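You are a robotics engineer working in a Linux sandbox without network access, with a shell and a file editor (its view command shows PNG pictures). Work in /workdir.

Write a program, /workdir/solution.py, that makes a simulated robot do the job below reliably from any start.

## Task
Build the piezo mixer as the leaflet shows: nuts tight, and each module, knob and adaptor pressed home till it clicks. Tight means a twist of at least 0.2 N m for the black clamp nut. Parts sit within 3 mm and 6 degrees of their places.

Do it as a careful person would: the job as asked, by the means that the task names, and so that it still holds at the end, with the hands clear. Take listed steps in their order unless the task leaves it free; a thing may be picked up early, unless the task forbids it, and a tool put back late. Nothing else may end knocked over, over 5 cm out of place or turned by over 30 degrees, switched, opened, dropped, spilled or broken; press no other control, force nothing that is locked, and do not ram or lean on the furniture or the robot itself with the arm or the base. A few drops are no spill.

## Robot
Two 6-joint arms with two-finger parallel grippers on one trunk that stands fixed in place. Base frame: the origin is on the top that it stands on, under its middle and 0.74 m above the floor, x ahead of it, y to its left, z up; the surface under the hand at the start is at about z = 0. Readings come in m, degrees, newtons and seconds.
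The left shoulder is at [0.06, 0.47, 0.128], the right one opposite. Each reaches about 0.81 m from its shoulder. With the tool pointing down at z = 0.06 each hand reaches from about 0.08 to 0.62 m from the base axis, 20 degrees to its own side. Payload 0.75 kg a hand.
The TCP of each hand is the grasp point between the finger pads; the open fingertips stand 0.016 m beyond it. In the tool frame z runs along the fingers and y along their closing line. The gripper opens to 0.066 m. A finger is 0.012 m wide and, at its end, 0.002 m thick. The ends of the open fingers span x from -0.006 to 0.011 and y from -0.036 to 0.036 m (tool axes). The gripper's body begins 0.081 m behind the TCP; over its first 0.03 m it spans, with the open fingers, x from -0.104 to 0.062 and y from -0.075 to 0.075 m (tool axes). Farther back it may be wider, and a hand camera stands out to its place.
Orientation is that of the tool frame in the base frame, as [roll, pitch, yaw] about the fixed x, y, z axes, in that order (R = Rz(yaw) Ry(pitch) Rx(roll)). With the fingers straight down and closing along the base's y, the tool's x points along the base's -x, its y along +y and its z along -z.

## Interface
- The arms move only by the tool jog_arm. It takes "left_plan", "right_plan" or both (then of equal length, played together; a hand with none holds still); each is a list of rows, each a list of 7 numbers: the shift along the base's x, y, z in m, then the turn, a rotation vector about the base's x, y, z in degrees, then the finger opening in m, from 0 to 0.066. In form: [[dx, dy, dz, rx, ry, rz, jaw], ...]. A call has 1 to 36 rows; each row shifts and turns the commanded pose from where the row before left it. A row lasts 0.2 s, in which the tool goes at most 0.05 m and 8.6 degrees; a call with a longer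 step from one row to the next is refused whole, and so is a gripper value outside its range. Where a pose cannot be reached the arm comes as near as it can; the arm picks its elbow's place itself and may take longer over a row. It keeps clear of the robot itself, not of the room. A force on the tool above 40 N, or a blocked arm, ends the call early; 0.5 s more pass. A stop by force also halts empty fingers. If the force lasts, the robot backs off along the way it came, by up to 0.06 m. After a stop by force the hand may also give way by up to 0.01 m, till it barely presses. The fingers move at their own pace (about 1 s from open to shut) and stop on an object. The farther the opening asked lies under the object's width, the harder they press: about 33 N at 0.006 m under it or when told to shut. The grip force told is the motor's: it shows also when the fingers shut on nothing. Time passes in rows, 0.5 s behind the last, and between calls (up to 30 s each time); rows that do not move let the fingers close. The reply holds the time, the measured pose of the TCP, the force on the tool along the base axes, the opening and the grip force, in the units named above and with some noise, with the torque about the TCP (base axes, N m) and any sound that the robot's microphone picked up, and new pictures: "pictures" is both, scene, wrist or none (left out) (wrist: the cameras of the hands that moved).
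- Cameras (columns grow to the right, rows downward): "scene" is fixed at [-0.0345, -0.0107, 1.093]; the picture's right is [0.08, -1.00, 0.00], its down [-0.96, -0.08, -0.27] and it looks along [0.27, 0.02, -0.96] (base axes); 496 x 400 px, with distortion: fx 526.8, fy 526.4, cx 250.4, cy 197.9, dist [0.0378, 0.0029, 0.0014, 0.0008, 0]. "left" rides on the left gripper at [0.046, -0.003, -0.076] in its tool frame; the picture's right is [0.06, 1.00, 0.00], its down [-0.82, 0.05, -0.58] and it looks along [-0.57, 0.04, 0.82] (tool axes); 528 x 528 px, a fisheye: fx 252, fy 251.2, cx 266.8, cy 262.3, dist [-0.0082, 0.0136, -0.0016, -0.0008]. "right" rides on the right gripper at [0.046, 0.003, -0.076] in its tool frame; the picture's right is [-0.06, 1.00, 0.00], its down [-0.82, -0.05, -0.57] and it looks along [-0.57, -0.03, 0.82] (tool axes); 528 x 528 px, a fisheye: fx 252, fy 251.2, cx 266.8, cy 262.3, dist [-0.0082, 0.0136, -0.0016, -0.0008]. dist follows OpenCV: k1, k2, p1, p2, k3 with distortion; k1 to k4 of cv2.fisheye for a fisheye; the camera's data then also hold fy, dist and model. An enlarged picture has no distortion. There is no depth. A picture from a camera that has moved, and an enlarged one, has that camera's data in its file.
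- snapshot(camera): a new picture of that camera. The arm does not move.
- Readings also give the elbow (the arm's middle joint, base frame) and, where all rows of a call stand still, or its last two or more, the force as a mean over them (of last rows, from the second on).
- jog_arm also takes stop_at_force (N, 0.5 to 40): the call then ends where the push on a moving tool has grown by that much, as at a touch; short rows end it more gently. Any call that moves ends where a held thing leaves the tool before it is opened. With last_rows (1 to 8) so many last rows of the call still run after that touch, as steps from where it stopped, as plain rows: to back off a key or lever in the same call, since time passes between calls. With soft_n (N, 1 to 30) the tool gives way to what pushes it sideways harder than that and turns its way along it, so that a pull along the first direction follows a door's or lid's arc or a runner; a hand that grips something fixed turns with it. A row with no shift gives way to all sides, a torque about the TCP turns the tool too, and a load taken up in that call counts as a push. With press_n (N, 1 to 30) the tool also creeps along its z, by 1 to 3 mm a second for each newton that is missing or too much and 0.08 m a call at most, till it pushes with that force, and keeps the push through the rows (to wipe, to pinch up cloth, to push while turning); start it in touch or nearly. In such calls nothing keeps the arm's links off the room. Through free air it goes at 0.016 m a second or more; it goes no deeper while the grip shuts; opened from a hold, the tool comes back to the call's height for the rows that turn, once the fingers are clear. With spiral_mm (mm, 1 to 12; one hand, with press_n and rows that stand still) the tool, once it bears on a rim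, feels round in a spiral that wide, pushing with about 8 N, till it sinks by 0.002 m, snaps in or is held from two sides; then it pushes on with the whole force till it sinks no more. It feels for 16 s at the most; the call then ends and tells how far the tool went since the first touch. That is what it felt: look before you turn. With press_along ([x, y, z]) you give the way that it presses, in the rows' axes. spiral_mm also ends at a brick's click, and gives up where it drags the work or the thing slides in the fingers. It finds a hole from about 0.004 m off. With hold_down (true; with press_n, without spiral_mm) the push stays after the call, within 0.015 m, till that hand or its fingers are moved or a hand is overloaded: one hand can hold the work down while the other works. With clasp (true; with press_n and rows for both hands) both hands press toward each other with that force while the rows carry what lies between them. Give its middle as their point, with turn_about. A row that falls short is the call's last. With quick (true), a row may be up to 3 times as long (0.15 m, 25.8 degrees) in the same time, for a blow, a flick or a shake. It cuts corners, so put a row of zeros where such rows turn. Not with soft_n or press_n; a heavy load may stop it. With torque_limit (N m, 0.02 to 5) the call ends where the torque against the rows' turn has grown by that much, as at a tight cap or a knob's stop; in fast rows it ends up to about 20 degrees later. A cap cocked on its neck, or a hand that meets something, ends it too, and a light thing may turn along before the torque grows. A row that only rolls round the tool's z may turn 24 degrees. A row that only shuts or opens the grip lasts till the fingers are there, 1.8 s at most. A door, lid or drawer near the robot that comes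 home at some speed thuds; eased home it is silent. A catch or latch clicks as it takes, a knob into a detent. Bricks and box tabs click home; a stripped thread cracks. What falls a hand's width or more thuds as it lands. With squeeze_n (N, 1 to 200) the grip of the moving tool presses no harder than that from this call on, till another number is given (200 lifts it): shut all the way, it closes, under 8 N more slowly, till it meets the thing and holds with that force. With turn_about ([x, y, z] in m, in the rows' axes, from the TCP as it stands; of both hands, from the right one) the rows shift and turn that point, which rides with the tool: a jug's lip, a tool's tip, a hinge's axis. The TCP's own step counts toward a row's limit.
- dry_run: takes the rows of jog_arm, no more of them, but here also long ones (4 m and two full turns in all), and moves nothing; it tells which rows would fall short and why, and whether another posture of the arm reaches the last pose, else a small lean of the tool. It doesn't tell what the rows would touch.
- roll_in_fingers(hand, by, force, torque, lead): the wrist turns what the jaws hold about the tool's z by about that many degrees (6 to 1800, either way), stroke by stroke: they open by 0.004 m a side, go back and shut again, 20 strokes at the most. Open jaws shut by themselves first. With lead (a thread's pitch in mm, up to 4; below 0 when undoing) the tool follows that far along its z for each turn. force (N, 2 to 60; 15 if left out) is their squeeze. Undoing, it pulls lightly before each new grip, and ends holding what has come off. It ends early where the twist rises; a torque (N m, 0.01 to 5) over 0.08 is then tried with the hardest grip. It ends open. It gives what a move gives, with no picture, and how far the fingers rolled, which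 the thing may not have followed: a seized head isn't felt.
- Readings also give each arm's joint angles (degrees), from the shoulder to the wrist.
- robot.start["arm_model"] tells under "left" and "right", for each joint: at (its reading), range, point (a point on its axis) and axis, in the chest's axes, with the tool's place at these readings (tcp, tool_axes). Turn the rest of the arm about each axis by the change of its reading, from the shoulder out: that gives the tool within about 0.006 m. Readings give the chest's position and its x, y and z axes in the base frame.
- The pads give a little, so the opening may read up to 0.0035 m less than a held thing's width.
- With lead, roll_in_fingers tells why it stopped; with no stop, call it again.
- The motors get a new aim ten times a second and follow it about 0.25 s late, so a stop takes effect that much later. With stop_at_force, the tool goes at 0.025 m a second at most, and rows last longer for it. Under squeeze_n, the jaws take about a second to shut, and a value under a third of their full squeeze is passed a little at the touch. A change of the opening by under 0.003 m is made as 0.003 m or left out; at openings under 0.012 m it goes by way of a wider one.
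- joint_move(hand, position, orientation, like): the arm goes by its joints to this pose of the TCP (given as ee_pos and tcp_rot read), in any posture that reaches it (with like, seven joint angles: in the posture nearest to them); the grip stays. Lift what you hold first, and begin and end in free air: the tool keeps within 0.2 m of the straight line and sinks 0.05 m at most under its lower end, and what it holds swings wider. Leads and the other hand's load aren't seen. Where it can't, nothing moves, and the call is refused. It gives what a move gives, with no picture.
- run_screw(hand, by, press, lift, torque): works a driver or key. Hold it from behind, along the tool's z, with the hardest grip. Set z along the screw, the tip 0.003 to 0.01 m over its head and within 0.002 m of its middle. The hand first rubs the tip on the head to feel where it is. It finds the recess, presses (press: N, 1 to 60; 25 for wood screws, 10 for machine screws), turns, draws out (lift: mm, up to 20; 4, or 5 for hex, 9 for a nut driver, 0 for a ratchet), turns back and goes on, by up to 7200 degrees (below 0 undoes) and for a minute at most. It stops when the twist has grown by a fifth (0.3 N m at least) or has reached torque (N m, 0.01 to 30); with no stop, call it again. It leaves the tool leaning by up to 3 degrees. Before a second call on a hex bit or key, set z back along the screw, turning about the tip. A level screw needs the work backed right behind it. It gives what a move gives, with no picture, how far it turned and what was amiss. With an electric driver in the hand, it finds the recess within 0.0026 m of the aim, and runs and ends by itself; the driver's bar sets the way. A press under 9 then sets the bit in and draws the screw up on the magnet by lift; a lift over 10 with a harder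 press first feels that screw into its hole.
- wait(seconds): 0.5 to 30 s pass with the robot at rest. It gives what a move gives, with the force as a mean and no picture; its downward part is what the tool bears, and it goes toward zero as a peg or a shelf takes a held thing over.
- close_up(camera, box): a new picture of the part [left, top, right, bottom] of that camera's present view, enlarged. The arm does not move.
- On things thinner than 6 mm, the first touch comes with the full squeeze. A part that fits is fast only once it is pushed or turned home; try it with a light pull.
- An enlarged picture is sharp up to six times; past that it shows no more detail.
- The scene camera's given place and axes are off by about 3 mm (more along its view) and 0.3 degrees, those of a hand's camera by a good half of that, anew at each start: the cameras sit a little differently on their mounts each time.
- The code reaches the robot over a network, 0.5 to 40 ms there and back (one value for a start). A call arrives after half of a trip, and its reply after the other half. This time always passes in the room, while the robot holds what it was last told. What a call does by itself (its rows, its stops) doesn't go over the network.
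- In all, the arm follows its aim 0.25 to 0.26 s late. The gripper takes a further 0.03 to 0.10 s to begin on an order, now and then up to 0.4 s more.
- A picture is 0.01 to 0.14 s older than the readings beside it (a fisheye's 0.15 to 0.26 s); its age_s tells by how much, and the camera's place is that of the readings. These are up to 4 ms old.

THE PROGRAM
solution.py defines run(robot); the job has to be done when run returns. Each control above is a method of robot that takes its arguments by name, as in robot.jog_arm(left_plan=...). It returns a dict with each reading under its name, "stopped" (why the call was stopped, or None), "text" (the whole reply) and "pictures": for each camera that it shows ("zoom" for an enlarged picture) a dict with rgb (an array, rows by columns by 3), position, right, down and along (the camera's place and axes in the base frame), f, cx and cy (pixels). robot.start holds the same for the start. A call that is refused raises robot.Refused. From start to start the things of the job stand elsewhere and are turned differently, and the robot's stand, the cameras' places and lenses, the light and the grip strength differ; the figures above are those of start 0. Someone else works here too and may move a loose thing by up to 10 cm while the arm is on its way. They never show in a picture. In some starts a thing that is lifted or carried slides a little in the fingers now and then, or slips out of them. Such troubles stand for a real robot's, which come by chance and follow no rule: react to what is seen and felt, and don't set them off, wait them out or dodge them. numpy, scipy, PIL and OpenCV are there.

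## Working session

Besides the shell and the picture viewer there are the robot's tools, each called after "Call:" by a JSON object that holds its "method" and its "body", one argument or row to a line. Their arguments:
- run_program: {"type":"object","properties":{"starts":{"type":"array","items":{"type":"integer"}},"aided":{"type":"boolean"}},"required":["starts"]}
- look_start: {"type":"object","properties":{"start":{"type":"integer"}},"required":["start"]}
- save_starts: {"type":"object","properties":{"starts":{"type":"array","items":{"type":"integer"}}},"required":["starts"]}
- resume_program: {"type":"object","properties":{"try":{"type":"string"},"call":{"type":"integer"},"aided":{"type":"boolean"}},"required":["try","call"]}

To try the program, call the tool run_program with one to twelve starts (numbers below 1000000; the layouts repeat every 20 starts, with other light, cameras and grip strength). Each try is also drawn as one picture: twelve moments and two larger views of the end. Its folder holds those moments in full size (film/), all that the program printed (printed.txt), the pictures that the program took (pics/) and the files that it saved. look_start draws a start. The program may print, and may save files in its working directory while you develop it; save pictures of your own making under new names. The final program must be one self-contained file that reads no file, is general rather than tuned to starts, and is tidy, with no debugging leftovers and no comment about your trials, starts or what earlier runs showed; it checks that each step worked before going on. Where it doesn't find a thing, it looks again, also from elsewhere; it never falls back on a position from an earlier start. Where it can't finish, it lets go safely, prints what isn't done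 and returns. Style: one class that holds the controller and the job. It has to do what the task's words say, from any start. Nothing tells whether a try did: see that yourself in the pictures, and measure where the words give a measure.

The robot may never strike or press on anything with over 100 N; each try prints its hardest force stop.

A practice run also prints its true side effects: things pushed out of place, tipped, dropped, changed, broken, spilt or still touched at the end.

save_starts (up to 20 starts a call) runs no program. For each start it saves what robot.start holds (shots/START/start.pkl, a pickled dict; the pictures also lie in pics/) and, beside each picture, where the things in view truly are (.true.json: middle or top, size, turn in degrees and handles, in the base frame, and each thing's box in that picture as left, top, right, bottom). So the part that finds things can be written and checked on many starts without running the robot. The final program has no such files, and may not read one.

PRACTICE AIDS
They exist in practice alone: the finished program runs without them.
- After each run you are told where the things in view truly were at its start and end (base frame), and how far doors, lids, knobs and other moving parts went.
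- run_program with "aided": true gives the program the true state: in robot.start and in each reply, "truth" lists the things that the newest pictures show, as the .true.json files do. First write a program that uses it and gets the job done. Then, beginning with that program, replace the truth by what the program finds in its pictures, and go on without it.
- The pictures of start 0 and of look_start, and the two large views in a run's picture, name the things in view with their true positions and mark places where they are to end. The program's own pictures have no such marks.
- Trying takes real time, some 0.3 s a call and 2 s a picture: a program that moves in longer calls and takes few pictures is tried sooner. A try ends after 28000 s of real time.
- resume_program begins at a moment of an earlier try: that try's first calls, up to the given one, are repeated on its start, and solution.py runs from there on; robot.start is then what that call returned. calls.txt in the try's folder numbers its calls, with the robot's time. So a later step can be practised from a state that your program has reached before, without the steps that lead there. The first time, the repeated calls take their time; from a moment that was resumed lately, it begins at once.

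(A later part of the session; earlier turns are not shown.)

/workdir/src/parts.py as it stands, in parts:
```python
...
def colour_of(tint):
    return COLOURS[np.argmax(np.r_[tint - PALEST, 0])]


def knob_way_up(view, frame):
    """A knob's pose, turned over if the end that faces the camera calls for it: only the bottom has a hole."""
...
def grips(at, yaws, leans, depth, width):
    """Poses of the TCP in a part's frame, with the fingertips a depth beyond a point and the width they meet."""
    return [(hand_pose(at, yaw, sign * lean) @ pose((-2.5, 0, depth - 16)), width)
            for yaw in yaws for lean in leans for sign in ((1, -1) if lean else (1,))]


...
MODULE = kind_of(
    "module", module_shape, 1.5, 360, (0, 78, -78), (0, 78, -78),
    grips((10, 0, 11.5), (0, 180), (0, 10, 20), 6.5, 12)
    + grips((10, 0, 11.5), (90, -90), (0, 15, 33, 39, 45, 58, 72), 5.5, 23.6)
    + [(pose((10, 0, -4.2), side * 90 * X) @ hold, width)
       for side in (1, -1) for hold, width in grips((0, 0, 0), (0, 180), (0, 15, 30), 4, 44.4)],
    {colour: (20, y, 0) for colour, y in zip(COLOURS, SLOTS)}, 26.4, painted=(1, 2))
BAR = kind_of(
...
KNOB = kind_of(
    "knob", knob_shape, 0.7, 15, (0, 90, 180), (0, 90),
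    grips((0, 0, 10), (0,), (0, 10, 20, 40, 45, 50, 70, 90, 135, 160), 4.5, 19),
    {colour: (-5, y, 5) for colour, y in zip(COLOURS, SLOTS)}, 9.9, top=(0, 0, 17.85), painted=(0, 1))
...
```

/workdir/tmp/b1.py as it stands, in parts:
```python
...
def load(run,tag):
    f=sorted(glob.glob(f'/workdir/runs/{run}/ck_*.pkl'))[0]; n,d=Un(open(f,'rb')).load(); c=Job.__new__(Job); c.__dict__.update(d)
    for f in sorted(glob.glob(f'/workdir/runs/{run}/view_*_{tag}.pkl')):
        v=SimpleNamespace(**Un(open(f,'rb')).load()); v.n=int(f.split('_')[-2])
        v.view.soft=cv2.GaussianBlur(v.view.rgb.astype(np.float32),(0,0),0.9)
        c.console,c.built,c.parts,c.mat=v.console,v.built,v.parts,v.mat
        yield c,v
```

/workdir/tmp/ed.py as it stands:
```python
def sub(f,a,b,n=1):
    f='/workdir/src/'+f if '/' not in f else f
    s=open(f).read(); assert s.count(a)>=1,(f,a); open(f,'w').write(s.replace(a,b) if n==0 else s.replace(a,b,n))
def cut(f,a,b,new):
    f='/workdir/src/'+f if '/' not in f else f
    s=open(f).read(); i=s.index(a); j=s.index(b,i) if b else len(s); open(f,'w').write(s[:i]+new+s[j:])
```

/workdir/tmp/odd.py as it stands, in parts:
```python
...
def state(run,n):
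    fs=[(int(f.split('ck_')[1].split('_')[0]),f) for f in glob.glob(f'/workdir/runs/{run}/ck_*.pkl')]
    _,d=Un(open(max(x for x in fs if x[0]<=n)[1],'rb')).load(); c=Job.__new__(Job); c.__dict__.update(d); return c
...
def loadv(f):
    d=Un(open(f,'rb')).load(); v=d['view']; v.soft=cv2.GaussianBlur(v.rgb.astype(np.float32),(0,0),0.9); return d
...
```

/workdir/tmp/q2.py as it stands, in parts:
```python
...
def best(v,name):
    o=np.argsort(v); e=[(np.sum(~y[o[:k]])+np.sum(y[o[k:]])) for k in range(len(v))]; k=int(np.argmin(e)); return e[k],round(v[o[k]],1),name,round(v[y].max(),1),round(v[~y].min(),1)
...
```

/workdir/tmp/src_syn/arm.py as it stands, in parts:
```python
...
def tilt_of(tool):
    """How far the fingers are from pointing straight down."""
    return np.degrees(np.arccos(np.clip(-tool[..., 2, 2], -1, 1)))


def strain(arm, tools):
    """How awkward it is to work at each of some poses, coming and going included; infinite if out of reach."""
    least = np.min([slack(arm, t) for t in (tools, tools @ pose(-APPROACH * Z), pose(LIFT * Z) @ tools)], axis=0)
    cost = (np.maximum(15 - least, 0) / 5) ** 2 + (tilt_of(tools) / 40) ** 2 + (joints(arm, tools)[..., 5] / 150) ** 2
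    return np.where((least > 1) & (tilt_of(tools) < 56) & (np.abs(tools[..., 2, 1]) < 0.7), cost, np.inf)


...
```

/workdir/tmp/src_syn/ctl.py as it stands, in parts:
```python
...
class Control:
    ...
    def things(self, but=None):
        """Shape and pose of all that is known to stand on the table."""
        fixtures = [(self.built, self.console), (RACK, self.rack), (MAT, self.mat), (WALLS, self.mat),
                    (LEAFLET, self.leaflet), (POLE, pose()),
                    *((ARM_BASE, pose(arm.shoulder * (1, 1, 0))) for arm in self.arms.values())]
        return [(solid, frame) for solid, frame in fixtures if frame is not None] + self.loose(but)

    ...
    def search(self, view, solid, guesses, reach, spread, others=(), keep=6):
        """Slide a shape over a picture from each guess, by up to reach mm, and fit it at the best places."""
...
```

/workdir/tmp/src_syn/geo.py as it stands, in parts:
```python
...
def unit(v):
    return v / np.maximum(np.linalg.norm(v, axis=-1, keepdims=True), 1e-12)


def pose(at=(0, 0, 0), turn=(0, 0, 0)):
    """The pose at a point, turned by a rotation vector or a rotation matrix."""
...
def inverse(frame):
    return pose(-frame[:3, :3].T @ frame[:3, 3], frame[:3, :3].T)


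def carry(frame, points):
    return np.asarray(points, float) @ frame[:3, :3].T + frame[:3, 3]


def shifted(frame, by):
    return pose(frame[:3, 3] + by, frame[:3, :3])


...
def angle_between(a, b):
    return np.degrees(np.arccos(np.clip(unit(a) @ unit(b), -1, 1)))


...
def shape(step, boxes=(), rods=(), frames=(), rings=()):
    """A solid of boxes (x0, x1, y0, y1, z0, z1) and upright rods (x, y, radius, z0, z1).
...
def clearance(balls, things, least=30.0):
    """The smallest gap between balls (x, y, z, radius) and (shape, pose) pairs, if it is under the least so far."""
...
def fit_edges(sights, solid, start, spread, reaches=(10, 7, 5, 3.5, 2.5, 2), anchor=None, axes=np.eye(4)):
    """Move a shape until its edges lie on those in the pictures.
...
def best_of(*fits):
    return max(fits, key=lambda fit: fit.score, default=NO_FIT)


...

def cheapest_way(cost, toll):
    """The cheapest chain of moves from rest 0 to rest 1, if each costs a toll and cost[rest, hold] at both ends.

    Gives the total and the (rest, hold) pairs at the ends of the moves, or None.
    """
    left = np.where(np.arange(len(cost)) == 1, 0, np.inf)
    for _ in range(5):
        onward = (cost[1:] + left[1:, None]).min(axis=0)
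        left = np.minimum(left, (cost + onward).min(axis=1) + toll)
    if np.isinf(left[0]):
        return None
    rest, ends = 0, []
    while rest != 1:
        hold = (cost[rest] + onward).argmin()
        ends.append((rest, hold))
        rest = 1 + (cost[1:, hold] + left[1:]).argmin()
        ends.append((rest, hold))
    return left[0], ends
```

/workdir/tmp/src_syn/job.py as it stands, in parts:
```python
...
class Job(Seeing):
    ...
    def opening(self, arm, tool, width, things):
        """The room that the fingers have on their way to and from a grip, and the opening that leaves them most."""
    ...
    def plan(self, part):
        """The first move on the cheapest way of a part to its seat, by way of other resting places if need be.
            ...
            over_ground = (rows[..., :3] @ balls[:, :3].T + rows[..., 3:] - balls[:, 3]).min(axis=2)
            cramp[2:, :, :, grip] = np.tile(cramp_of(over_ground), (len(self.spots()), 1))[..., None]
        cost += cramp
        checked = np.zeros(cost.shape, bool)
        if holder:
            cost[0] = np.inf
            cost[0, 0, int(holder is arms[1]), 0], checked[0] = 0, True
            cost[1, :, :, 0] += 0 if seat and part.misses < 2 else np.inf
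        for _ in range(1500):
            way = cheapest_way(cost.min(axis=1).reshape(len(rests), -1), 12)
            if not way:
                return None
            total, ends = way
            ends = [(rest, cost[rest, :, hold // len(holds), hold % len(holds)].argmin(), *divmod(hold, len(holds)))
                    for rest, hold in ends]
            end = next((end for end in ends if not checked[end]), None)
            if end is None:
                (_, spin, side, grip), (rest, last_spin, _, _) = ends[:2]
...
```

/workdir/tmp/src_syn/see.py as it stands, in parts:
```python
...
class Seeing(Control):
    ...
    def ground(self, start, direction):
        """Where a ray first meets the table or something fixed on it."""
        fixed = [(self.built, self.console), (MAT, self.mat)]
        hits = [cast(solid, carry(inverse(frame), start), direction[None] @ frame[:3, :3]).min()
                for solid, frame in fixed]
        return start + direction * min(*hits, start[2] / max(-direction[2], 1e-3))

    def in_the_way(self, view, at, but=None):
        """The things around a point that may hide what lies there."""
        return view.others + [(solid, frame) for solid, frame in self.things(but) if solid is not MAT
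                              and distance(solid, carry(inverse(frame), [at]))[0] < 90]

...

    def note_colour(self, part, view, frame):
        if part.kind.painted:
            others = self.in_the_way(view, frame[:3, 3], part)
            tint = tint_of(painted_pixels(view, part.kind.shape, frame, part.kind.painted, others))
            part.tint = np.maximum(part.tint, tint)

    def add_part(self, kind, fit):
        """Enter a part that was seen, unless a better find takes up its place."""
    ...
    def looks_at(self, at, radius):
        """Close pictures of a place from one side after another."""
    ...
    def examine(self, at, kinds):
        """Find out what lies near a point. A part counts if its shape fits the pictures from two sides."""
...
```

```bash
cd /workdir; echo ----; cat tmp/odd2.py; echo ----; cat tmp/odd.py; echo ----; cat t_slip.py; echo ----; cat tmp/stub.py; cat tmp/ed.py; wc -l src/*.py
```

```text
----
from odd import *
import pickle
cases=pickle.load(open('/workdir/tmp/odd_cases.pkl','rb'))
HARD=[('420','yellow'),('422','yellow'),('427','yellow'),('432','white'),('432','blue'),('435','blue'),('427','blue'),('433','blue')]
def anyhow(c,view,at,kind,reach,P):
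    mid=pose(-kind.shape.middle); others=view.others
    turns=[pose(turn=yaw*Z)@pose(turn=pitch*Y)@pose(turn=roll*X)@mid for yaw in range(0,360,P['yaw']) for pitch in P['pitch'] for roll in range(0,360,P['roll'])]
    ray=view.pose[:3,2]; eye=view.pose[:3,3]
    spread=[60,60,10,15,15,15]
    lies=[shifted(t,eye+ray*(h-eye[2])/ray[2]) for h in P['h'] for t in turns]
    rough=c.search(view,kind.rough,lies,reach+P['more'],spread,others,P['keep'])
    for _ in range(P['rounds']):
        pivot=pose(carry(rough.pose,kind.shape.middle),rough.pose[:3,:3])
        rolls=[pivot@pose(turn=flip)@pose(turn=(roll,pitch,0))@mid for roll in (-24,-12,0,12,24) for pitch in (-16,0,16) for flip in P['flips']]
        starts=[shifted(r,rise*unit(ray)) for r in rolls for rise in (-10,0,10)]
        rough=best_of(rough,c.search(view,kind.rough,starts,10,[10,10,6,8,8,8],others,8))
    return best_of(*(fit_edges([(view,others)],kind.shape,rough.pose@pose(turn=spin*Z),[5,5,3,8,8,8],(4,3,2,2)) for spin in (0,180)))
P=dict(yaw=15,pitch=(-35,0,35),roll=30,h=(30,58),keep=16,more=0,rounds=2,flips=[0*Z,180*Z])
if __name__=='__main__':
    P.update(eval('dict(%s)'%sys.argv[2]) if len(sys.argv)>2 else {})
    for i,(run,d,mid,V) in enumerate([x for x in cases if (x[0][-3:],x[1].name.split()[0]) in HARD]):
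        if i%2!=int(sys.argv[1]): continue
        res=[]
        for n in V[:5]:
            D_=loadv(f'/workdir/runs/{run}/view_{n:04d}_look.pkl'); c=state(run,n); c.parts=[p for p in D_['parts'] if np.linalg.norm(carry(p.pose,p.kind.shape.middle)-mid)>15]; c.console=D_['console']
            t=time.time(); fit=anyhow(c,D_['view'],D_['extra'][0],MODULE,6+0.75*MODULE.shape.radius,P)
            e=carry(fit.pose,MODULE.shape.middle)-mid; tilt=angle_between(fit.pose[:3,2],Z)
            ok=np.linalg.norm(e)<7 and abs(tilt-d.tilt)<10
            res.append(f"{n}:{'OK' if ok else '--'} {fit.share:.2f}/{fit.score:.0f} e{np.linalg.norm(e):.0f} t{tilt:.0f}")
            count[0]=n; os.chdir('/workdir/tmp'); show(D_['view'],[(MODULE.shape,fit.pose,D_['view'].others)],f'odd{run[-3:]} {n} {fit.share:.2f}')
        print(run[-3:],d.name[:3],d.tilt,f'{time.time()-t:.0f}s',' | '.join(res),flush=True)
----
import sys,os,re,glob,time
os.environ['OMP_NUM_THREADS']='1'; os.environ['OPENBLAS_NUM_THREADS']='1'
sys.path.insert(0,'/workdir')
from t_run import *
def state(run,n):
    fs=[(int(f.split('ck_')[1].split('_')[0]),f) for f in glob.glob(f'/workdir/runs/{run}/ck_*.pkl')]
    _,d=Un(open(max(x for x in fs if x[0]<=n)[1],'rb')).load(); c=Job.__new__(Job); c.__dict__.update(d); return c
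def looks(run,tag='look'):
    for f in sorted(glob.glob(f'/workdir/runs/{run}/view_*_{tag}.pkl')): yield int(f.split('view_')[1][:4]),f
def loadv(f):
    d=Un(open(f,'rb')).load(); v=d['view']; v.soft=cv2.GaussianBlur(v.rgb.astype(np.float32),(0,0),0.9); return d
def drops(run):
    L=open(f'/workdir/runs/{run}/log.txt').read().split('\n'); out=[]; n=0
    for i,l in enumerate(L):
        m=re.match(r'\[(\d+)\]',l)
        if m: n=int(m.group(1))
        m=re.match(r'TRUTH (.*?) \[(.*?)\] yaw (\S+) tilt (\d+)',l)
        if m:
            end=next((int(re.match(r'\[(\d+)\]',x).group(1)) for x in L[i:] if re.match(r'\[\d+\] near '+m.group(1),x)),9999)
            out.append(SimpleNamespace(name=m.group(1),at=np.array(m.group(2).split(),float),yaw=float(m.group(3))+90,tilt=int(m.group(4)),n=n,end=end))
    return out
if __name__=='__main__':
    import pickle
    cases=[]
    for run in sorted(os.path.basename(d) for d in glob.glob('/workdir/runs/049_*')):
        for d in drops(run):
            if 'module' not in d.name: continue
            c=state(run,d.n+3); mid=carry(c.console,d.at); V=[]
            for n,f in looks(run):
                if d.n<n<d.end:
                    at=Un(open(f,'rb')).load()['extra'][0]
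                    if np.linalg.norm((at-mid)[:2])<42: V.append(n)
            print(run[-3:],d.name,d.at,d.tilt,'calls',d.end-d.n,V[:10])
            cases.append((run,d,mid,V))
    pickle.dump(cases,open('/workdir/tmp/odd_cases.pkl','wb'))
----
from t_run import *
import job, t_run
t_run.KEEP=('look','near','middle','hunt')
ST=int(os.getcwd().split('start')[-1]) if 'start' in os.getcwd() else 0
class S(D):
    """lets go of parts on their way, as a stand-in for slips"""
    drops={'module':4,'locking bar':1}; watch=None
    def step(s,kind):
        if not hasattr(s,'rng'): s.rng=np.random.default_rng(ST); s.todo=dict(s.drops); s.dropped=[]
        try: super().step(kind)
        finally: print('STEP',kind.name,'left',list(s.unfilled[kind.name]),'t',s.robot.last['t'])
    def travel(s,arm,goal):
        part=arm.held
        if part and s.todo.get(part.kind.name) and nm(part) not in s.dropped and (part.kind is BAR or s.rng.random()<0.7 or s.miss(part)[0]<1e9 and np.hypot(*offset(s.console@part.kind.seats[s.seat_for(part)],goal@inverse(arm.hold))[:2])<5):
            s.todo[part.kind.name]-=1; s.dropped.append(nm(part))
            for other in s.arms.values():
                if other is not arm and not other.parked: s.park(other)
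            path=s.route(arm,goal); f=s.rng.uniform(-0.2,1.15); k=int(np.clip(f,0,1)*len(path))
            if k>1: s.follow(arm,path[:k-1])
            arm.held=None; s.attempt=None; arm.jaw=arm.gap+7; s.follow(arm,path[max(k-1,0):k+2] if f>0 else [joints(arm,intended(arm))])
            part.pose=arm.pose@inverse(arm.hold); s.lose(part); s.watch=nm(part)
            print('DROP',nm(part),f'f {f:.2f}',np.round(carry(inverse(s.console),part.pose[:3,3])),f'tilt {angle_between(part.pose[:3,2],Z):.0f}')
            raise Setback('test drop')
        return super().travel(arm,goal)
    def call(s,control,**k):
        r=super().call(control,**k)
        t=r.get('truth'); t=t['things'] if isinstance(t,dict) else t
        for x in t or ():
            if s.watch and x['name']==s.watch:
                print('TRUTH',x['name'],np.round(carry(inverse(s.console),1000*np.array(x['centre']))),'yaw',x['yaw'],'tilt',x['tilt'],x['foot_top_z']); s.watch=None
        return r
_run=run
def run(robot): _run(robot,S)
----
import sys; sys.path.insert(0,'/workdir')
from t_run import *
D.stop_after=None; Tap.calls=1800; Tap.secs=4400
def sub(f,a,b,n=1):
    f='/workdir/src/'+f if '/' not in f else f
    s=open(f).read(); assert s.count(a)>=1,(f,a); open(f,'w').write(s.replace(a,b) if n==0 else s.replace(a,b,n))
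def cut(f,a,b,new):
    f='/workdir/src/'+f if '/' not in f else f
    s=open(f).read(); i=s.index(a); j=s.index(b,i) if b else len(s); open(f,'w').write(s[:i]+new+s[j:])
  138 src/arm.py
  325 src/ctl.py
  427 src/geo.py
  422 src/job.py
  175 src/parts.py
  314 src/see.py
 1801 total
```

```bash
cd /workdir/tmp && cat > odd2.py <<'EOF'
from odd import *
import pickle
cases=pickle.load(open('/workdir/tmp/odd_cases.pkl','rb'))
HARD=[('420','yellow'),('422','yellow'),('427','yellow'),('432','white'),('432','blue'),('435','blue'),('427','blue'),('433','blue')]
def anyhow(c,view,at,kind,reach,P):
    mid=pose(-kind.shape.middle); others=c.in_the_way(view,at); first=view.others if P['bare'] else others
    turns=[pose(turn=yaw*Z)@pose(turn=pitch*Y)@pose(turn=roll*X)@mid for yaw in range(0,360,P['yaw']) for pitch in P['pitch'] for roll in range(0,360,P['roll'])]
    eye=view.pose[:3,3]; ray=at+10*Z-eye
    spread=[60,60,10,15,15,15]
    lies=[shifted(t,eye+ray*(h-eye[2])/ray[2]) for h in P['h'] for t in turns]
    if P['free']:
        lies=[l for l in lies if clearance(np.r_[carry(l,kind.shape.middle),0][None],others[1:])>0] or lies
    rough=c.search(view,kind.rough,lies,reach+P['more'],spread,first,P['keep'])
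    for _ in range(P['rounds']):
        pivot=pose(carry(rough.pose,kind.shape.middle),rough.pose[:3,:3])
        rolls=[pivot@pose(turn=flip)@pose(turn=(roll,pitch,0))@mid for roll in (-24,-12,0,12,24) for pitch in (-16,0,16) for flip in P['flips']]
        starts=[shifted(r,rise*unit(ray)) for r in rolls for rise in (-10,0,10)]
        rough=best_of(rough,c.search(view,kind.rough,starts,10,[10,10,6,8,8,8],first if P['bare']>1 else others,8))
    return best_of(*(fit_edges([(view,others)],kind.shape,rough.pose@pose(turn=spin*Z),[5,5,3,8,8,8],(4,3,2,2)) for spin in (0,180)))
P=dict(yaw=15,pitch=(-35,0,35),roll=30,h=(30,58),keep=16,more=0,rounds=2,flips=[0*Z,180*Z],bare=0,free=0)
if __name__=='__main__':
    P.update(eval('dict(%s)'%sys.argv[1]) if len(sys.argv)>1 else {})
    print(sys.argv[1:])
    for i,(run,d,mid,V) in enumerate([x for x in cases if (x[0][-3:],x[1].name.split()[0]) in HARD]):
        res=[]
        for n in V[:5]:
            D_=loadv(f'/workdir/runs/{run}/view_{n:04d}_look.pkl'); c=state(run,n); c.parts=[p for p in D_['parts'] if np.linalg.norm(carry(p.pose,p.kind.shape.middle)-mid)>15]; c.console=D_['console']
            t=time.time(); fit=anyhow(c,D_['view'],D_['extra'][0],MODULE,6+0.75*MODULE.shape.radius,P)
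            e=carry(fit.pose,MODULE.shape.middle)-mid; tilt=angle_between(fit.pose[:3,2],Z)
            ok=np.linalg.norm(e)<7 and abs(tilt-d.tilt)<10
            res.append(f"{'OK' if ok else '--'} {fit.share:.2f}/{fit.score:.0f}")
        print(run[-3:],d.name[:3],d.tilt,f'{time.time()-t:.0f}s',' | '.join(res),flush=True)
EOF
(python odd2.py "bare=0,free=1" > o1.txt 2>&1 &  python odd2.py "bare=2" > o2.txt 2>&1; wait); cat o1.txt o2.txt
```

```text
['bare=0,free=1']
420 yel 49 4s OK 0.72/183 | OK 0.68/142 | -- 0.54/52
422 yel 42 6s -- 0.35/15 | -- 0.57/56 | -- 0.38/18 | -- 0.46/44 | OK 0.71/144
427 blu 26 4s OK 0.72/178 | OK 0.79/244
427 yel 170 4s OK 0.83/291 | OK 0.85/293 | OK 0.80/198 | OK 0.92/339 | OK 0.88/357
432 whi 180 6s OK 0.92/351 | OK 0.91/377 | OK 0.88/321 | OK 0.77/206 | OK 0.78/251
432 blu 16 6s OK 0.63/75 | -- 0.40/24 | -- 0.33/13 | -- 0.23/6 | -- 0.41/27
433 blu 26 5s OK 0.81/189 | OK 0.73/144
435 blu 123 5s -- 0.33/14 | -- 0.34/21 | OK 0.77/227 | -- 0.33/19 | OK 0.79/202
['bare=2']
420 yel 49 5s OK 0.72/183 | -- 0.58/56 | -- 0.00/0
422 yel 42 5s -- 0.35/22 | -- 0.47/49 | -- 0.38/18 | -- 0.41/26 | OK 0.71/143
427 blu 26 5s OK 0.72/177 | OK 0.78/243
427 yel 170 5s OK 0.82/283 | OK 0.85/295 | OK 0.81/203 | OK 0.79/219 | -- 0.52/42
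432 whi 180 5s OK 0.92/351 | OK 0.91/377 | OK 0.88/321 | OK 0.77/206 | OK 0.78/251
432 blu 16 5s -- 0.31/13 | -- 0.45/36 | -- 0.30/11 | -- 0.34/8 | -- 0.40/27
433 blu 26 4s OK 0.80/190 | -- 0.29/13
435 blu 123 5s -- 0.29/7 | -- 0.33/16 | OK 0.77/227 | -- 0.32/16 | OK 0.79/202
```

```bash
cd /workdir/tmp && cat > e_c.py <<'EOF'
from ed import *
sub('geo.py','''def cheapest_way(cost, toll):
    """The cheapest chain of moves from rest 0 to rest 1, if each costs a toll and cost[rest, hold] at both ends.

    Gives the total and the (rest, hold) pairs at the ends of the moves, or None.
    """
    left = np.where(np.arange(len(cost)) == 1, 0, np.inf)
''','''def cheapest_way(cost, toll, fees):
    """The cheapest chain of moves from rest 0 on.

    Each move costs a toll and cost[rest, hold] at both of its ends; ending the chain at a rest costs its fee.
    Gives the total and the (rest, hold) pairs at the ends of the moves, or None.
    """
    left = fees
''')
sub('geo.py','    while rest != 1:\n','    while left[rest] < fees[rest]:\n')
sub('job.py','''        for _ in range(1500):
            way = cheapest_way(cost.min(axis=1).reshape(len(rests), -1), 12)''','''        fees = np.r_[np.inf, 0, np.where(rests[2:, 2, 2] < -0.8, 200, np.inf)]
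        for _ in range(1500):
            way = cheapest_way(cost.min(axis=1).reshape(len(rests), -1), 12, fees)''')
sub('parts.py','''(0, 78, -78), (0, 78, -78),''','''(0, 78, -78), (0, 78, -78, 150),''')
sub('parts.py','''(0, 15, 30), 4, 44.4)],''','''(0, 15, 30), 4, 44.4)]
    + [(pose(-18 * Z, 180 * X) @ hold, width) for hold, width in grips((0, 0, 0), (0, 180), (0, 25), 5, 24)],''')
sub('see.py','''    def note_colour(self''','''    def identify_fallen(self, view, at):
        """The best fit of a module that has fallen near a point: it may lie any way up and lean on other things."""
        solid, others, centred = MODULE.rough, self.in_the_way(view, at), pose(-MODULE.shape.middle)
        eye = view.pose[:3, 3]
        ray = at + 10 * Z - eye
        middles = [eye + ray * (height - eye[2]) / ray[2] for height in (30, 58)]
        middles = [middle for middle in middles if clearance(np.r_[middle, 0][None], others) > 0] or middles
        lies = [pose(middle, yaw * Z) @ pose(turn=pitch * Y) @ pose(turn=roll * X) @ centred for middle in middles
                for yaw in range(0, 360, 15) for pitch in (-35, 0, 35) for roll in range(0, 360, 30)]
        fit = self.search(view, solid, lies, 44, [60, 60, 10, 15, 15, 15], others, 16)
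        for _ in range(2 if fit.share else 0):
            starts = [shifted(fit.pose, rise * unit(ray)) @ pose(-centred[:3, 3], spin * Z) @ pose(turn=(roll, pitch, 0)) @ centred
                      for roll in range(-24, 25, 12) for pitch in (-16, 0, 16) for spin in (0, 180) for rise in (-10, 0, 10)]
            fit = best_of(fit, self.search(view, solid, starts, 10, [10, 10, 6, 8, 8, 8], others, 8))
        return self.polish(view, MODULE, fit, others)

    def note_colour(self''')
EOF
python e_c.py; grep -n "def identify" -A22 ../src/see.py | head -30; grep -n "def examine" -A26 ../src/see.py; grep -n "examine\|identify" ../t_run.py ../src/*.py
```

```text
19:    def identify(self, view, at, kind, reach):
20-        """The best fit of a part of some kind, however it lies, near a point."""
21-        others = self.in_the_way(view, at)
22-        floors = {round(self.ground(at + (dx, dy, 100), -Z)[2]) for dx in (-6, 6) for dy in (-6, 6)}
23-        lies = [shifted(lie, (*at[:2], floor)) for floor in {min(floors), max(floors)} for lie in kind.lies]
24-        rough = self.search(view, kind.rough, lies, reach, [60, 60, 4, 12, 12, 12], others, 8)
25-        if not rough.share:
26-            return rough
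27-        if kind is MODULE and rough.share > 0.3:
28-            pivot = pose(carry(rough.pose, kind.shape.middle))
29-            rolls = [pivot @ pose(turn=yaw * Z) @ pose(turn=roll * rough.pose[:3, 0]) @ inverse(pivot) @ rough.pose
30-                     for roll in range(-24, 25, 8) for yaw in (0, 180)]
31-            starts = [shifted(roll, rise * unit(view.pose[:3, 3] - at)) for roll in rolls for rise in (-6, 0, 6)]
32-            rough = best_of(rough, self.search(view, kind.rough, starts, 10, [10, 10, 4, 6, 6, 6], others))
33-        start = knob_way_up(view, rough.pose) if kind is KNOB else rough.pose
34-        return best_of(*(fit_edges([(view, others)], kind.shape, start @ pose(turn=spin * Z), [5, 5, 3, 8, 8, 8], (4, 3, 2, 2))
35-                         for spin in ((0, 180) if kind is MODULE else (0,))))
36-
37:    def identify_fallen(self, view, at):
38-        """The best fit of a module that has fallen near a point: it may lie any way up and lean on other things."""
39-        solid, others, centred = MODULE.rough, self.in_the_way(view, at), pose(-MODULE.shape.middle)
40-        eye = view.pose[:3, 3]
41-        ray = at + 10 * Z - eye
42-        middles = [eye + ray * (height - eye[2]) / ray[2] for height in (30, 58)]
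43-        middles = [middle for middle in middles if clearance(np.r_[middle, 0][None], others) > 0] or middles
44-        lies = [pose(middle, yaw * Z) @ pose(turn=pitch * Y) @ pose(turn=roll * X) @ centred for middle in middles
45-                for yaw in range(0, 360, 15) for pitch in (-35, 0, 35) for roll in range(0, 360, 30)]
46-        fit = self.search(view, solid, lies, 44, [60, 60, 10, 15, 15, 15], others, 16)
47-        for _ in range(2 if fit.share else 0):
48-            starts = [shifted(fit.pose, rise * unit(ray)) @ pose(-centred[:3, 3], spin * Z) @ pose(turn=(roll, pitch, 0)) @ centred
82:    def examine(self, at, kinds):
83-        """Find out what lies near a point. A part counts if its shape fits the pictures from two sides."""
84-        looks = self.looks_at(at + 10 * Z, 10 + 1.3 * max(kind.shape.radius for kind in kinds))
85-        views, finds = [], []
86-        for view in itertools.islice(looks, 2):
87-            views.append(view)
88-            fits = [(kind, self.identify(view, at, kind, 6 + 0.75 * kind.shape.radius)) for kind in kinds]
89-            self.log('look', view, max(fits, key=lambda f: f[1].score)[1], fits, at)
90-            finds += [(kind, fit) for kind, fit in fits if fit.share > 0.52]
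91-            if not finds:
92-                return
93-        verdicts = []
94-        for kind, fit in finds:
95-            fits = [fit]
96-            for view in views + views[::-1][1:]:
97-                fits.append(self.refine([view], kind.shape, fits[-1].pose, [2, 2, 2, 4, 4, 4], 3))
98-            shares, score = [fit.share for fit in fits[-2:]], fits[-2].score + fits[-1].score
99-            self.log('both', None, kind.name, np.round(shares, 2), [round(fit.score) for fit in fits[-2:]], fits[-1].pose[:3, 3], round(fits[-1].pose[2, 2], 2))
100-            if len(views) == 2 and min(shares) > 0.55 and np.mean(shares) > 0.66 and score > 3.5 * kind.shape.radius:
101-                verdicts.append((score, kind, fits[-2:]))
102-        if verdicts:
103-            score, kind, fits = max(verdicts, key=lambda verdict: verdict[0])
104-            part = self.add_part(kind, SimpleNamespace(pose=max(fits, key=lambda fit: fit.score).pose, score=score))
105-            for view, fit in zip(views, fits[::-1]):
106-                self.note_colour(part, view, fit.pose)
107-                self.log('found', view, fit, part)
108-
../src/ctl.py:20:        self.examined = []
../src/see.py:19:    def identify(self, view, at, kind, reach):
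../src/see.py:37:    def identify_fallen(self, view, at):
../src/see.py:82:    def examine(self, at, kinds):
../src/see.py:88:            fits = [(kind, self.identify(view, at, kind, 6 + 0.75 * kind.shape.radius)) for kind in kinds]
../src/see.py:123:                    and all(np.linalg.norm(at - other) > 14 for other in self.examined)):
../src/see.py:124:                self.examined.append(at)
../src/see.py:187:                self.examine(at, (MODULE, KNOB, NUT))
../src/see.py:219:        self.last_seen, self.examined = None, []
../src/see.py:235:            self.examine(at, kinds)
```

```bash
cd /workdir/tmp && cat > e_d.py <<'EOF'
from ed import *
cut('see.py','    def identify(self','    def note_colour','''    def fit_fallen(self, view, at, reach, others):
        """The best rough fit of a module that has fallen near a point: any way up, and leaning on anything."""
        solid, eye, centred = MODULE.rough, view.pose[:3, 3], pose(-MODULE.shape.middle)
        ray = unit(at + 10 * Z - eye)
        middles = [eye + ray * (height - eye[2]) / ray[2] for height in (30, 58)]
        middles = [middle for middle in middles if clearance(np.r_[middle, 0][None], others) > 0] or middles
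        lies = [pose(middle, yaw * Z) @ pose(turn=pitch * Y) @ pose(turn=roll * X) @ centred for middle in middles
                for yaw in range(0, 360, 15) for pitch in (-35, 0, 35) for roll in range(0, 360, 30)]
        fit = self.search(view, solid, lies, reach, [60, 60, 10, 15, 15, 15], others, 16)
        turns = [inverse(centred) @ pose(turn=spin * Z) @ pose(turn=(roll, pitch, 0)) @ centred
                 for spin in (0, 180) for roll in range(-24, 25, 12) for pitch in (-16, 0, 16)]
        for _ in range(2 if fit.share else 0):
            starts = [shifted(fit.pose @ turn, depth * ray) for turn in turns for depth in (-10, 0, 10)]
            fit = best_of(fit, self.search(view, solid, starts, 10, [10, 10, 6, 8, 8, 8], others, 8))
        return fit

    def identify(self, view, at, kind, fallen):
        """The best fit of a part of some kind, however it lies, near a point."""
        others, reach = self.in_the_way(view, at), 6 + 0.75 * kind.shape.radius
        floors = {round(self.ground(at + (dx, dy, 100), -Z)[2]) for dx in (-6, 6) for dy in (-6, 6)}
        lies = [shifted(lie, (*at[:2], floor)) for floor in {min(floors), max(floors)} for lie in kind.lies]
        rough = self.search(view, kind.rough, lies, reach, [60, 60, 4, 12, 12, 12], others, 8)
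        if kind is MODULE and rough.share > 0.3:
            pivot = pose(carry(rough.pose, kind.shape.middle))
            rolls = [pivot @ pose(turn=yaw * Z) @ pose(turn=roll * rough.pose[:3, 0]) @ inverse(pivot) @ rough.pose
                     for roll in range(-24, 25, 8) for yaw in (0, 180)]
            starts = [shifted(roll, rise * unit(view.pose[:3, 3] - at)) for roll in rolls for rise in (-6, 0, 6)]
            rough = best_of(rough, self.search(view, kind.rough, starts, 10, [10, 10, 4, 6, 6, 6], others))
        if kind is MODULE and fallen and rough.share < 0.8:
            rough = best_of(rough, self.fit_fallen(view, at, reach, others))
        if not rough.share:
            return rough
        start = knob_way_up(view, rough.pose) if kind is KNOB else rough.pose
        return best_of(*(fit_edges([(view, others)], kind.shape, start @ pose(turn=spin * Z), [5, 5, 3, 8, 8, 8], (4, 3, 2, 2))
                         for spin in ((0, 180) if kind is MODULE else (0,))))

''')
sub('see.py','''    def examine(self, at, kinds):
        """Find out what lies near a point. A part counts if its shape fits the pictures from two sides."""
        looks = self.looks_at(at + 10 * Z, 10 + 1.3 * max(kind.shape.radius for kind in kinds))
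''','''    def examine(self, at, kinds, fallen=False):
        """Find out what lies near a point. A part counts if its shape fits the pictures from two sides."""
        aim = at + 10 * Z
        looks = self.looks_at(aim, 10 + 1.3 * max(kind.shape.radius for kind in kinds))
''')
sub('see.py','self.identify(view, at, kind, 6 + 0.75 * kind.shape.radius)','self.identify(view, at, kind, fallen)')
sub('see.py','''            if not finds:
                return
        verdicts''','''            if not finds:
                return
            if fallen:
                kind, fit = max(finds, key=lambda find: find[1].score)
                aim[:] = carry(fit.pose, kind.shape.middle)  # the next look goes to the best find
        verdicts''')
sub('see.py','self.examine(at, kinds)\n','self.examine(at, kinds, fallen=True)\n')
EOF
python e_d.py
cat > odd3.py <<'EOF'
from odd import *
import pickle
cases=pickle.load(open('/workdir/tmp/odd_cases.pkl','rb'))
HARD=[('420','yellow'),('422','yellow'),('427','yellow'),('432','white'),('432','blue'),('435','blue'),('427','blue'),('433','blue')]
out=[]
for i,(run,d,mid,V) in enumerate([x for x in cases if (x[0][-3:],x[1].name.split()[0]) in HARD]):
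    if i%2!=int(sys.argv[1]): continue
    res=[]; best=None
    for n in V[:5]:
        D_=loadv(f'/workdir/runs/{run}/view_{n:04d}_look.pkl'); c=state(run,n); c.parts=[p for p in D_['parts'] if np.linalg.norm(carry(p.pose,p.kind.shape.middle)-mid)>15]; c.console=D_['console']
        t=time.time(); fit=c.identify(D_['view'],D_['extra'][0],MODULE,True)
        if fit.pose is None: continue
        e=carry(fit.pose,MODULE.shape.middle)-mid; tilt=angle_between(fit.pose[:3,2],Z)
        ok=np.linalg.norm(e)<7 and abs(tilt-d.tilt)<10
        res.append(f"{'OK' if ok else '--'} {fit.share:.2f}/{fit.score:.0f}")
        if ok and (best is None or fit.score>best[0].score): best=(fit,c,D_['view'],n)
    print(run[-3:],d.name[:3],d.tilt,f'{time.time()-t:.0f}s',' | '.join(res),flush=True)
    if best: out.append((run,d,best[3],best[0].pose))
pickle.dump(out,open(f'/workdir/tmp/odd_fit{sys.argv[1]}.pkl','wb'))
EOF
(python odd3.py 0 > o1.txt 2>&1 &  python odd3.py 1 > o2.txt 2>&1; wait); cat o1.txt o2.txt
cat > odd4.py <<'EOF'
from odd import *
import pickle
for run,d,n,P in sum((pickle.load(open(f'/workdir/tmp/odd_fit{i}.pkl','rb')) for i in (0,1)),[]):
    D_=loadv(f'/workdir/runs/{run}/view_{n:04d}_look.pkl'); c=state(run,n); mid=carry(P,MODULE.shape.middle)
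    c.parts=[p for p in D_['parts'] if np.linalg.norm(carry(p.pose,p.kind.shape.middle)-mid)>15]; c.console=D_['console']; c.failures=[]
    for a in c.arms.values(): a.held=None
    part=c.add_part(MODULE,SimpleNamespace(pose=P,score=999)); c.note_colour(part,D_['view'],P)
    t=time.time(); m=c.plan(part)
    loc=inverse(c.console)@P
    print(run[-3:],d.name[:6],colour_of(part.tint),np.round(loc[:3,3]),'x',np.round(loc[:3,0],2),'z',np.round(loc[:3,2],2),f'{time.time()-t:.1f}s',
      m and f'cost {m.cost:.0f} {m.arm.side} w{m.width} tilt {tilt_of(P@m.hold):.0f} room {c.opening(m.arm,P@m.hold,m.width,c.things(part))[0]:.1f} goal tilt {angle_between(m.goal[:3,2],Z):.0f} {m.seat}')
EOF
python odd4.py
```

```text
420 yel 49 4s OK 0.72/183 | OK 0.68/142 | -- 0.54/52
427 blu 26 4s OK 0.72/179 | OK 0.79/244
432 whi 180 7s OK 0.92/351 | OK 0.91/377 | OK 0.88/321 | OK 0.77/206 | OK 0.78/251
433 blu 26 6s OK 0.80/190 | OK 0.73/146
422 yel 42 7s -- 0.40/30 | -- 0.57/56 | -- 0.38/18 | -- 0.46/44 | OK 0.71/144
427 yel 170 4s OK 0.83/291 | OK 0.85/293 | OK 0.80/198 | OK 0.92/339 | OK 0.88/357
432 blu 16 7s OK 0.63/75 | -- 0.43/24 | -- 0.40/18 | -- 0.23/6 | -- 0.49/39
435 blu 123 6s -- 0.33/14 | -- 0.32/18 | OK 0.77/227 | -- 0.33/19 | OK 0.79/202
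420 yellow yellow [20. 47. 15.] x [ 1. -0.  0.] z [-0.    0.75  0.66] 0.3s cost 16 left w23.6 tilt 49 room 3.6 goal tilt 0 yellow
427 blue m blue [ 21. -44.  19.] x [ 1.    0.   -0.01] z [ 0.01 -0.44  0.9 ] 0.3s cost 13 right w23.6 tilt 26 room 7.0 goal tilt 0 blue
432 white  white [ 60. 146. -17.] x [ 0.99 -0.12 -0.04] z [-0.04  0.   -1.  ] 0.4s cost 219 left w24 tilt 2 room 3.5 goal tilt 150 None
433 blue m blue [ 121. -168.    1.] x [ 0.81  0.39 -0.44] z [0.4  0.19 0.9 ] 0.5s cost 253 right w12 tilt 6 room -7.9 goal tilt 0 blue
422 yellow yellow [103. -60.  14.] x [ 0.77  0.11 -0.63] z [0.56 0.38 0.74] 0.3s None
427 yellow yellow [ 9. 34. 11.] x [-0.98 -0.11  0.15] z [-0.15 -0.01 -0.99] 0.3s cost 218 left w24 tilt 8 room 7.0 goal tilt 150 None
432 blue m blue [-142.   50.   19.] x [ 0.89 -0.38  0.26] z [-0.27  0.04  0.96] 0.3s cost 12 right w23.6 tilt 16 room 7.0 goal tilt 0 blue
435 blue m blue [ 133. -140.  -19.] x [0.96 0.29 0.01] z [ 0.25 -0.8  -0.55] 0.7s cost 297 right w23.6 tilt 51 room -8.3 goal tilt 78 None
```

```bash
cd /workdir/tmp && cp ../src/parts.py parts_keep.py && sed -i 's/grips((10, 0, 11.5), (0, 180), (0, 10, 20), 6.5, 12)/grips((10, 0, 11.5), (0, 180), (0, 10, 20, 50), 6.5, 12)/' ../src/parts.py && python odd4.py | cut -c1-12,70-; cp parts_keep.py ../src/parts.py; sed -i 's/np.abs(tools\[..., 2, 1\]) < 0.7)/np.abs(tools[..., 2, 1]) < 0.84)/' ../src/arm.py; echo; python odd4.py | cut -c1-12,70-;  sed -i 's/np.abs(tools\[..., 2, 1\]) < 0.84)/np.abs(tools[..., 2, 1]) < 0.7)/' ../src/arm.py; diff ../src/arm.py ../old/src_v2/arm.py; cat synth.py | head -50
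```

```text
420 yellow y 0.3s cost 16 left w23.6 tilt 49 room 3.6 goal tilt 0 yellow
427 blue m b  0.9 ] 0.3s cost 13 right w23.6 tilt 26 room 7.0 goal tilt 0 blue
432 white  w  -1.  ] 0.4s cost 219 left w24 tilt 2 room 3.5 goal tilt 150 None
433 blue m b9 0.9 ] 0.6s cost 27 right w12 tilt 24 room 7.0 goal tilt 0 None
422 yellow y 0.74] 0.3s cost 26 right w12 tilt 16 room 7.0 goal tilt 0 None
427 yellow y-0.99] 0.3s cost 218 left w24 tilt 8 room 7.0 goal tilt 150 None
432 blue m b.04  0.96] 0.3s cost 12 right w23.6 tilt 16 room 7.0 goal tilt 0 blue
435 blue m b -0.55] 0.6s cost 297 right w23.6 tilt 51 room -8.3 goal tilt 78 None

420 yellow y 0.4s cost 16 left w23.6 tilt 49 room 3.6 goal tilt 0 yellow
427 blue m b  0.9 ] 0.3s cost 13 right w23.6 tilt 26 room 7.0 goal tilt 0 blue
432 white  w  -1.  ] 0.3s cost 219 left w24 tilt 2 room 3.5 goal tilt 150 None
433 blue m b9 0.9 ] 0.4s cost 253 right w12 tilt 6 room -7.9 goal tilt 0 blue
422 yellow y 0.74] 0.3s None
427 yellow y-0.99] 0.3s cost 218 left w24 tilt 8 room 7.0 goal tilt 150 None
432 blue m b.04  0.96] 0.2s cost 12 right w23.6 tilt 16 room 7.0 goal tilt 0 blue
435 blue m b -0.55] 0.7s cost 297 right w23.6 tilt 51 room -8.3 goal tilt 78 None
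"""planning-only simulation on synthetic layouts"""
import sys,re,glob,pickle,time,os
os.environ['OMP_NUM_THREADS']='1'; os.environ['OPENBLAS_NUM_THREADS']='1'
sys.path[:0]=[os.environ.get('SRC','/workdir/src'),'/workdir']
from job import *
START=pickle.load(open('/workdir/shots/0/start.pkl','rb'))
def pool():
    P={}
    for f in sorted(glob.glob('/workdir/runs/04[467]_*/log.txt')):
        n=int(f.split('start')[1].split('/')[0])%20; t=open(f).read()
        m=re.search(r'^console \[\s*(\S+)\s+(\S+).*\n((?:   .*\n)+)',t,re.M)
        c=np.array([float(m.group(1)),float(m.group(2))]); L=[]
        for l in m.group(3).split('\n'):
            g=re.match(r'\s+(.*?) \[\s*(\S+)\s+(\S+)\s+(\S+)\s*\] tilt (\d+)',l)
            if g and 'adaptor' not in l and 'bar' not in l: L.append((g.group(1),np.array([float(g.group(2)),float(g.group(3))])-c,int(g.group(5))))
        P[n]=L
    return P
POOL=pool()
class S(Job):
    def __init__(s,seed):
        Job.__init__(s,SimpleNamespace(start=START)); r=s.rng=np.random.default_rng(seed); s.notes=[]; s.moves=0; s.rooms=[]
        cx,cy=r.choice([274,324,374]),r.choice([10,-40])
        s.console=pose((cx,cy,CONSOLE_TOP)); s.mat=s.console@pose((-10,0,MAT_TOP-CONSOLE_TOP))
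        s.leaflet=s.mat@pose((r.uniform(175,190),r.uniform(-20,20),-MAT_TOP),25*Y); s.rack=s.console@pose((-125,0,-7.5))
        for y in RACK_HOLES: s.add_part(ADAPTOR,SimpleNamespace(pose=s.rack@pose(y*Y),score=0))
        s.add_part(BAR,SimpleNamespace(pose=s.console@pose((124,0,-17.5)),score=1))
        for name,kind in [(c+' module',MODULE) for c in COLOURS]+[(c+' knob',KNOB) for c in COLOURS]+[('clamp nut',NUT)]*2:
            C=[e for L in POOL.values() for e in L if e[0]==name]
            for _ in range(300):
                _,xy,tilt=C[r.integers(len(C))]
                if kind is MODULE and tilt<10: F=pose((cx+xy[0],cy+xy[1],0),r.normal(0,4)*Z); rest=resting(kind.shape,0*X)
                else:
                    F=pose((*(np.array([cx,cy])+xy+r.normal(0,22,2)),0),r.uniform(0,360)*Z)
                    t=r.choice([78,-78,0],p=[.47,.47,.06]) if kind is MODULE else r.choice([0,90,180],p=[.85,.13,.02]) if kind is KNOB else 0
                    rest=resting(kind.shape,t*X)
                F=F@rest; pts=carry(F,kind.rough.edges[:,:3]); loc=carry(inverse(s.mat),pts)
                on=(np.abs(loc[:,0])<160)&(np.abs(loc[:,1])<340)
                if on.any() and on.mean()<0.7 and kind is not MODULE: continue
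                if on.any(): F=shifted(F,MAT_TOP*Z); pts=pts+MAT_TOP*Z
                if clearance(np.column_stack([pts,np.zeros(len(pts))]),[t for t in s.things() if t[0] is not MAT])<GAP: continue
                p=s.add_part(kind,SimpleNamespace(pose=F,score=1)); p.name=name; p.home=F
                if kind.painted and name.split()[0]!='white': p.tint=np.eye(4)[COLOURS.index(name.split()[0])]
                break
            else: raise RuntimeError(name)
    def send(s,arm,aims,swing=0,**o):
        arm.aim=aims[-1]; arm.pose=arm.read=intended(arm)
        if arm.held: arm.held.pose=arm.pose@inverse(arm.hold)
        return False
    def follow(s,arm,path): arm.meant=np.clip(path[-1],arm.low-5,arm.high+5); s.send(arm,[arm.aim])
    def settle(s,arm,goal,*a): s.glide(arm,goal,100)
```

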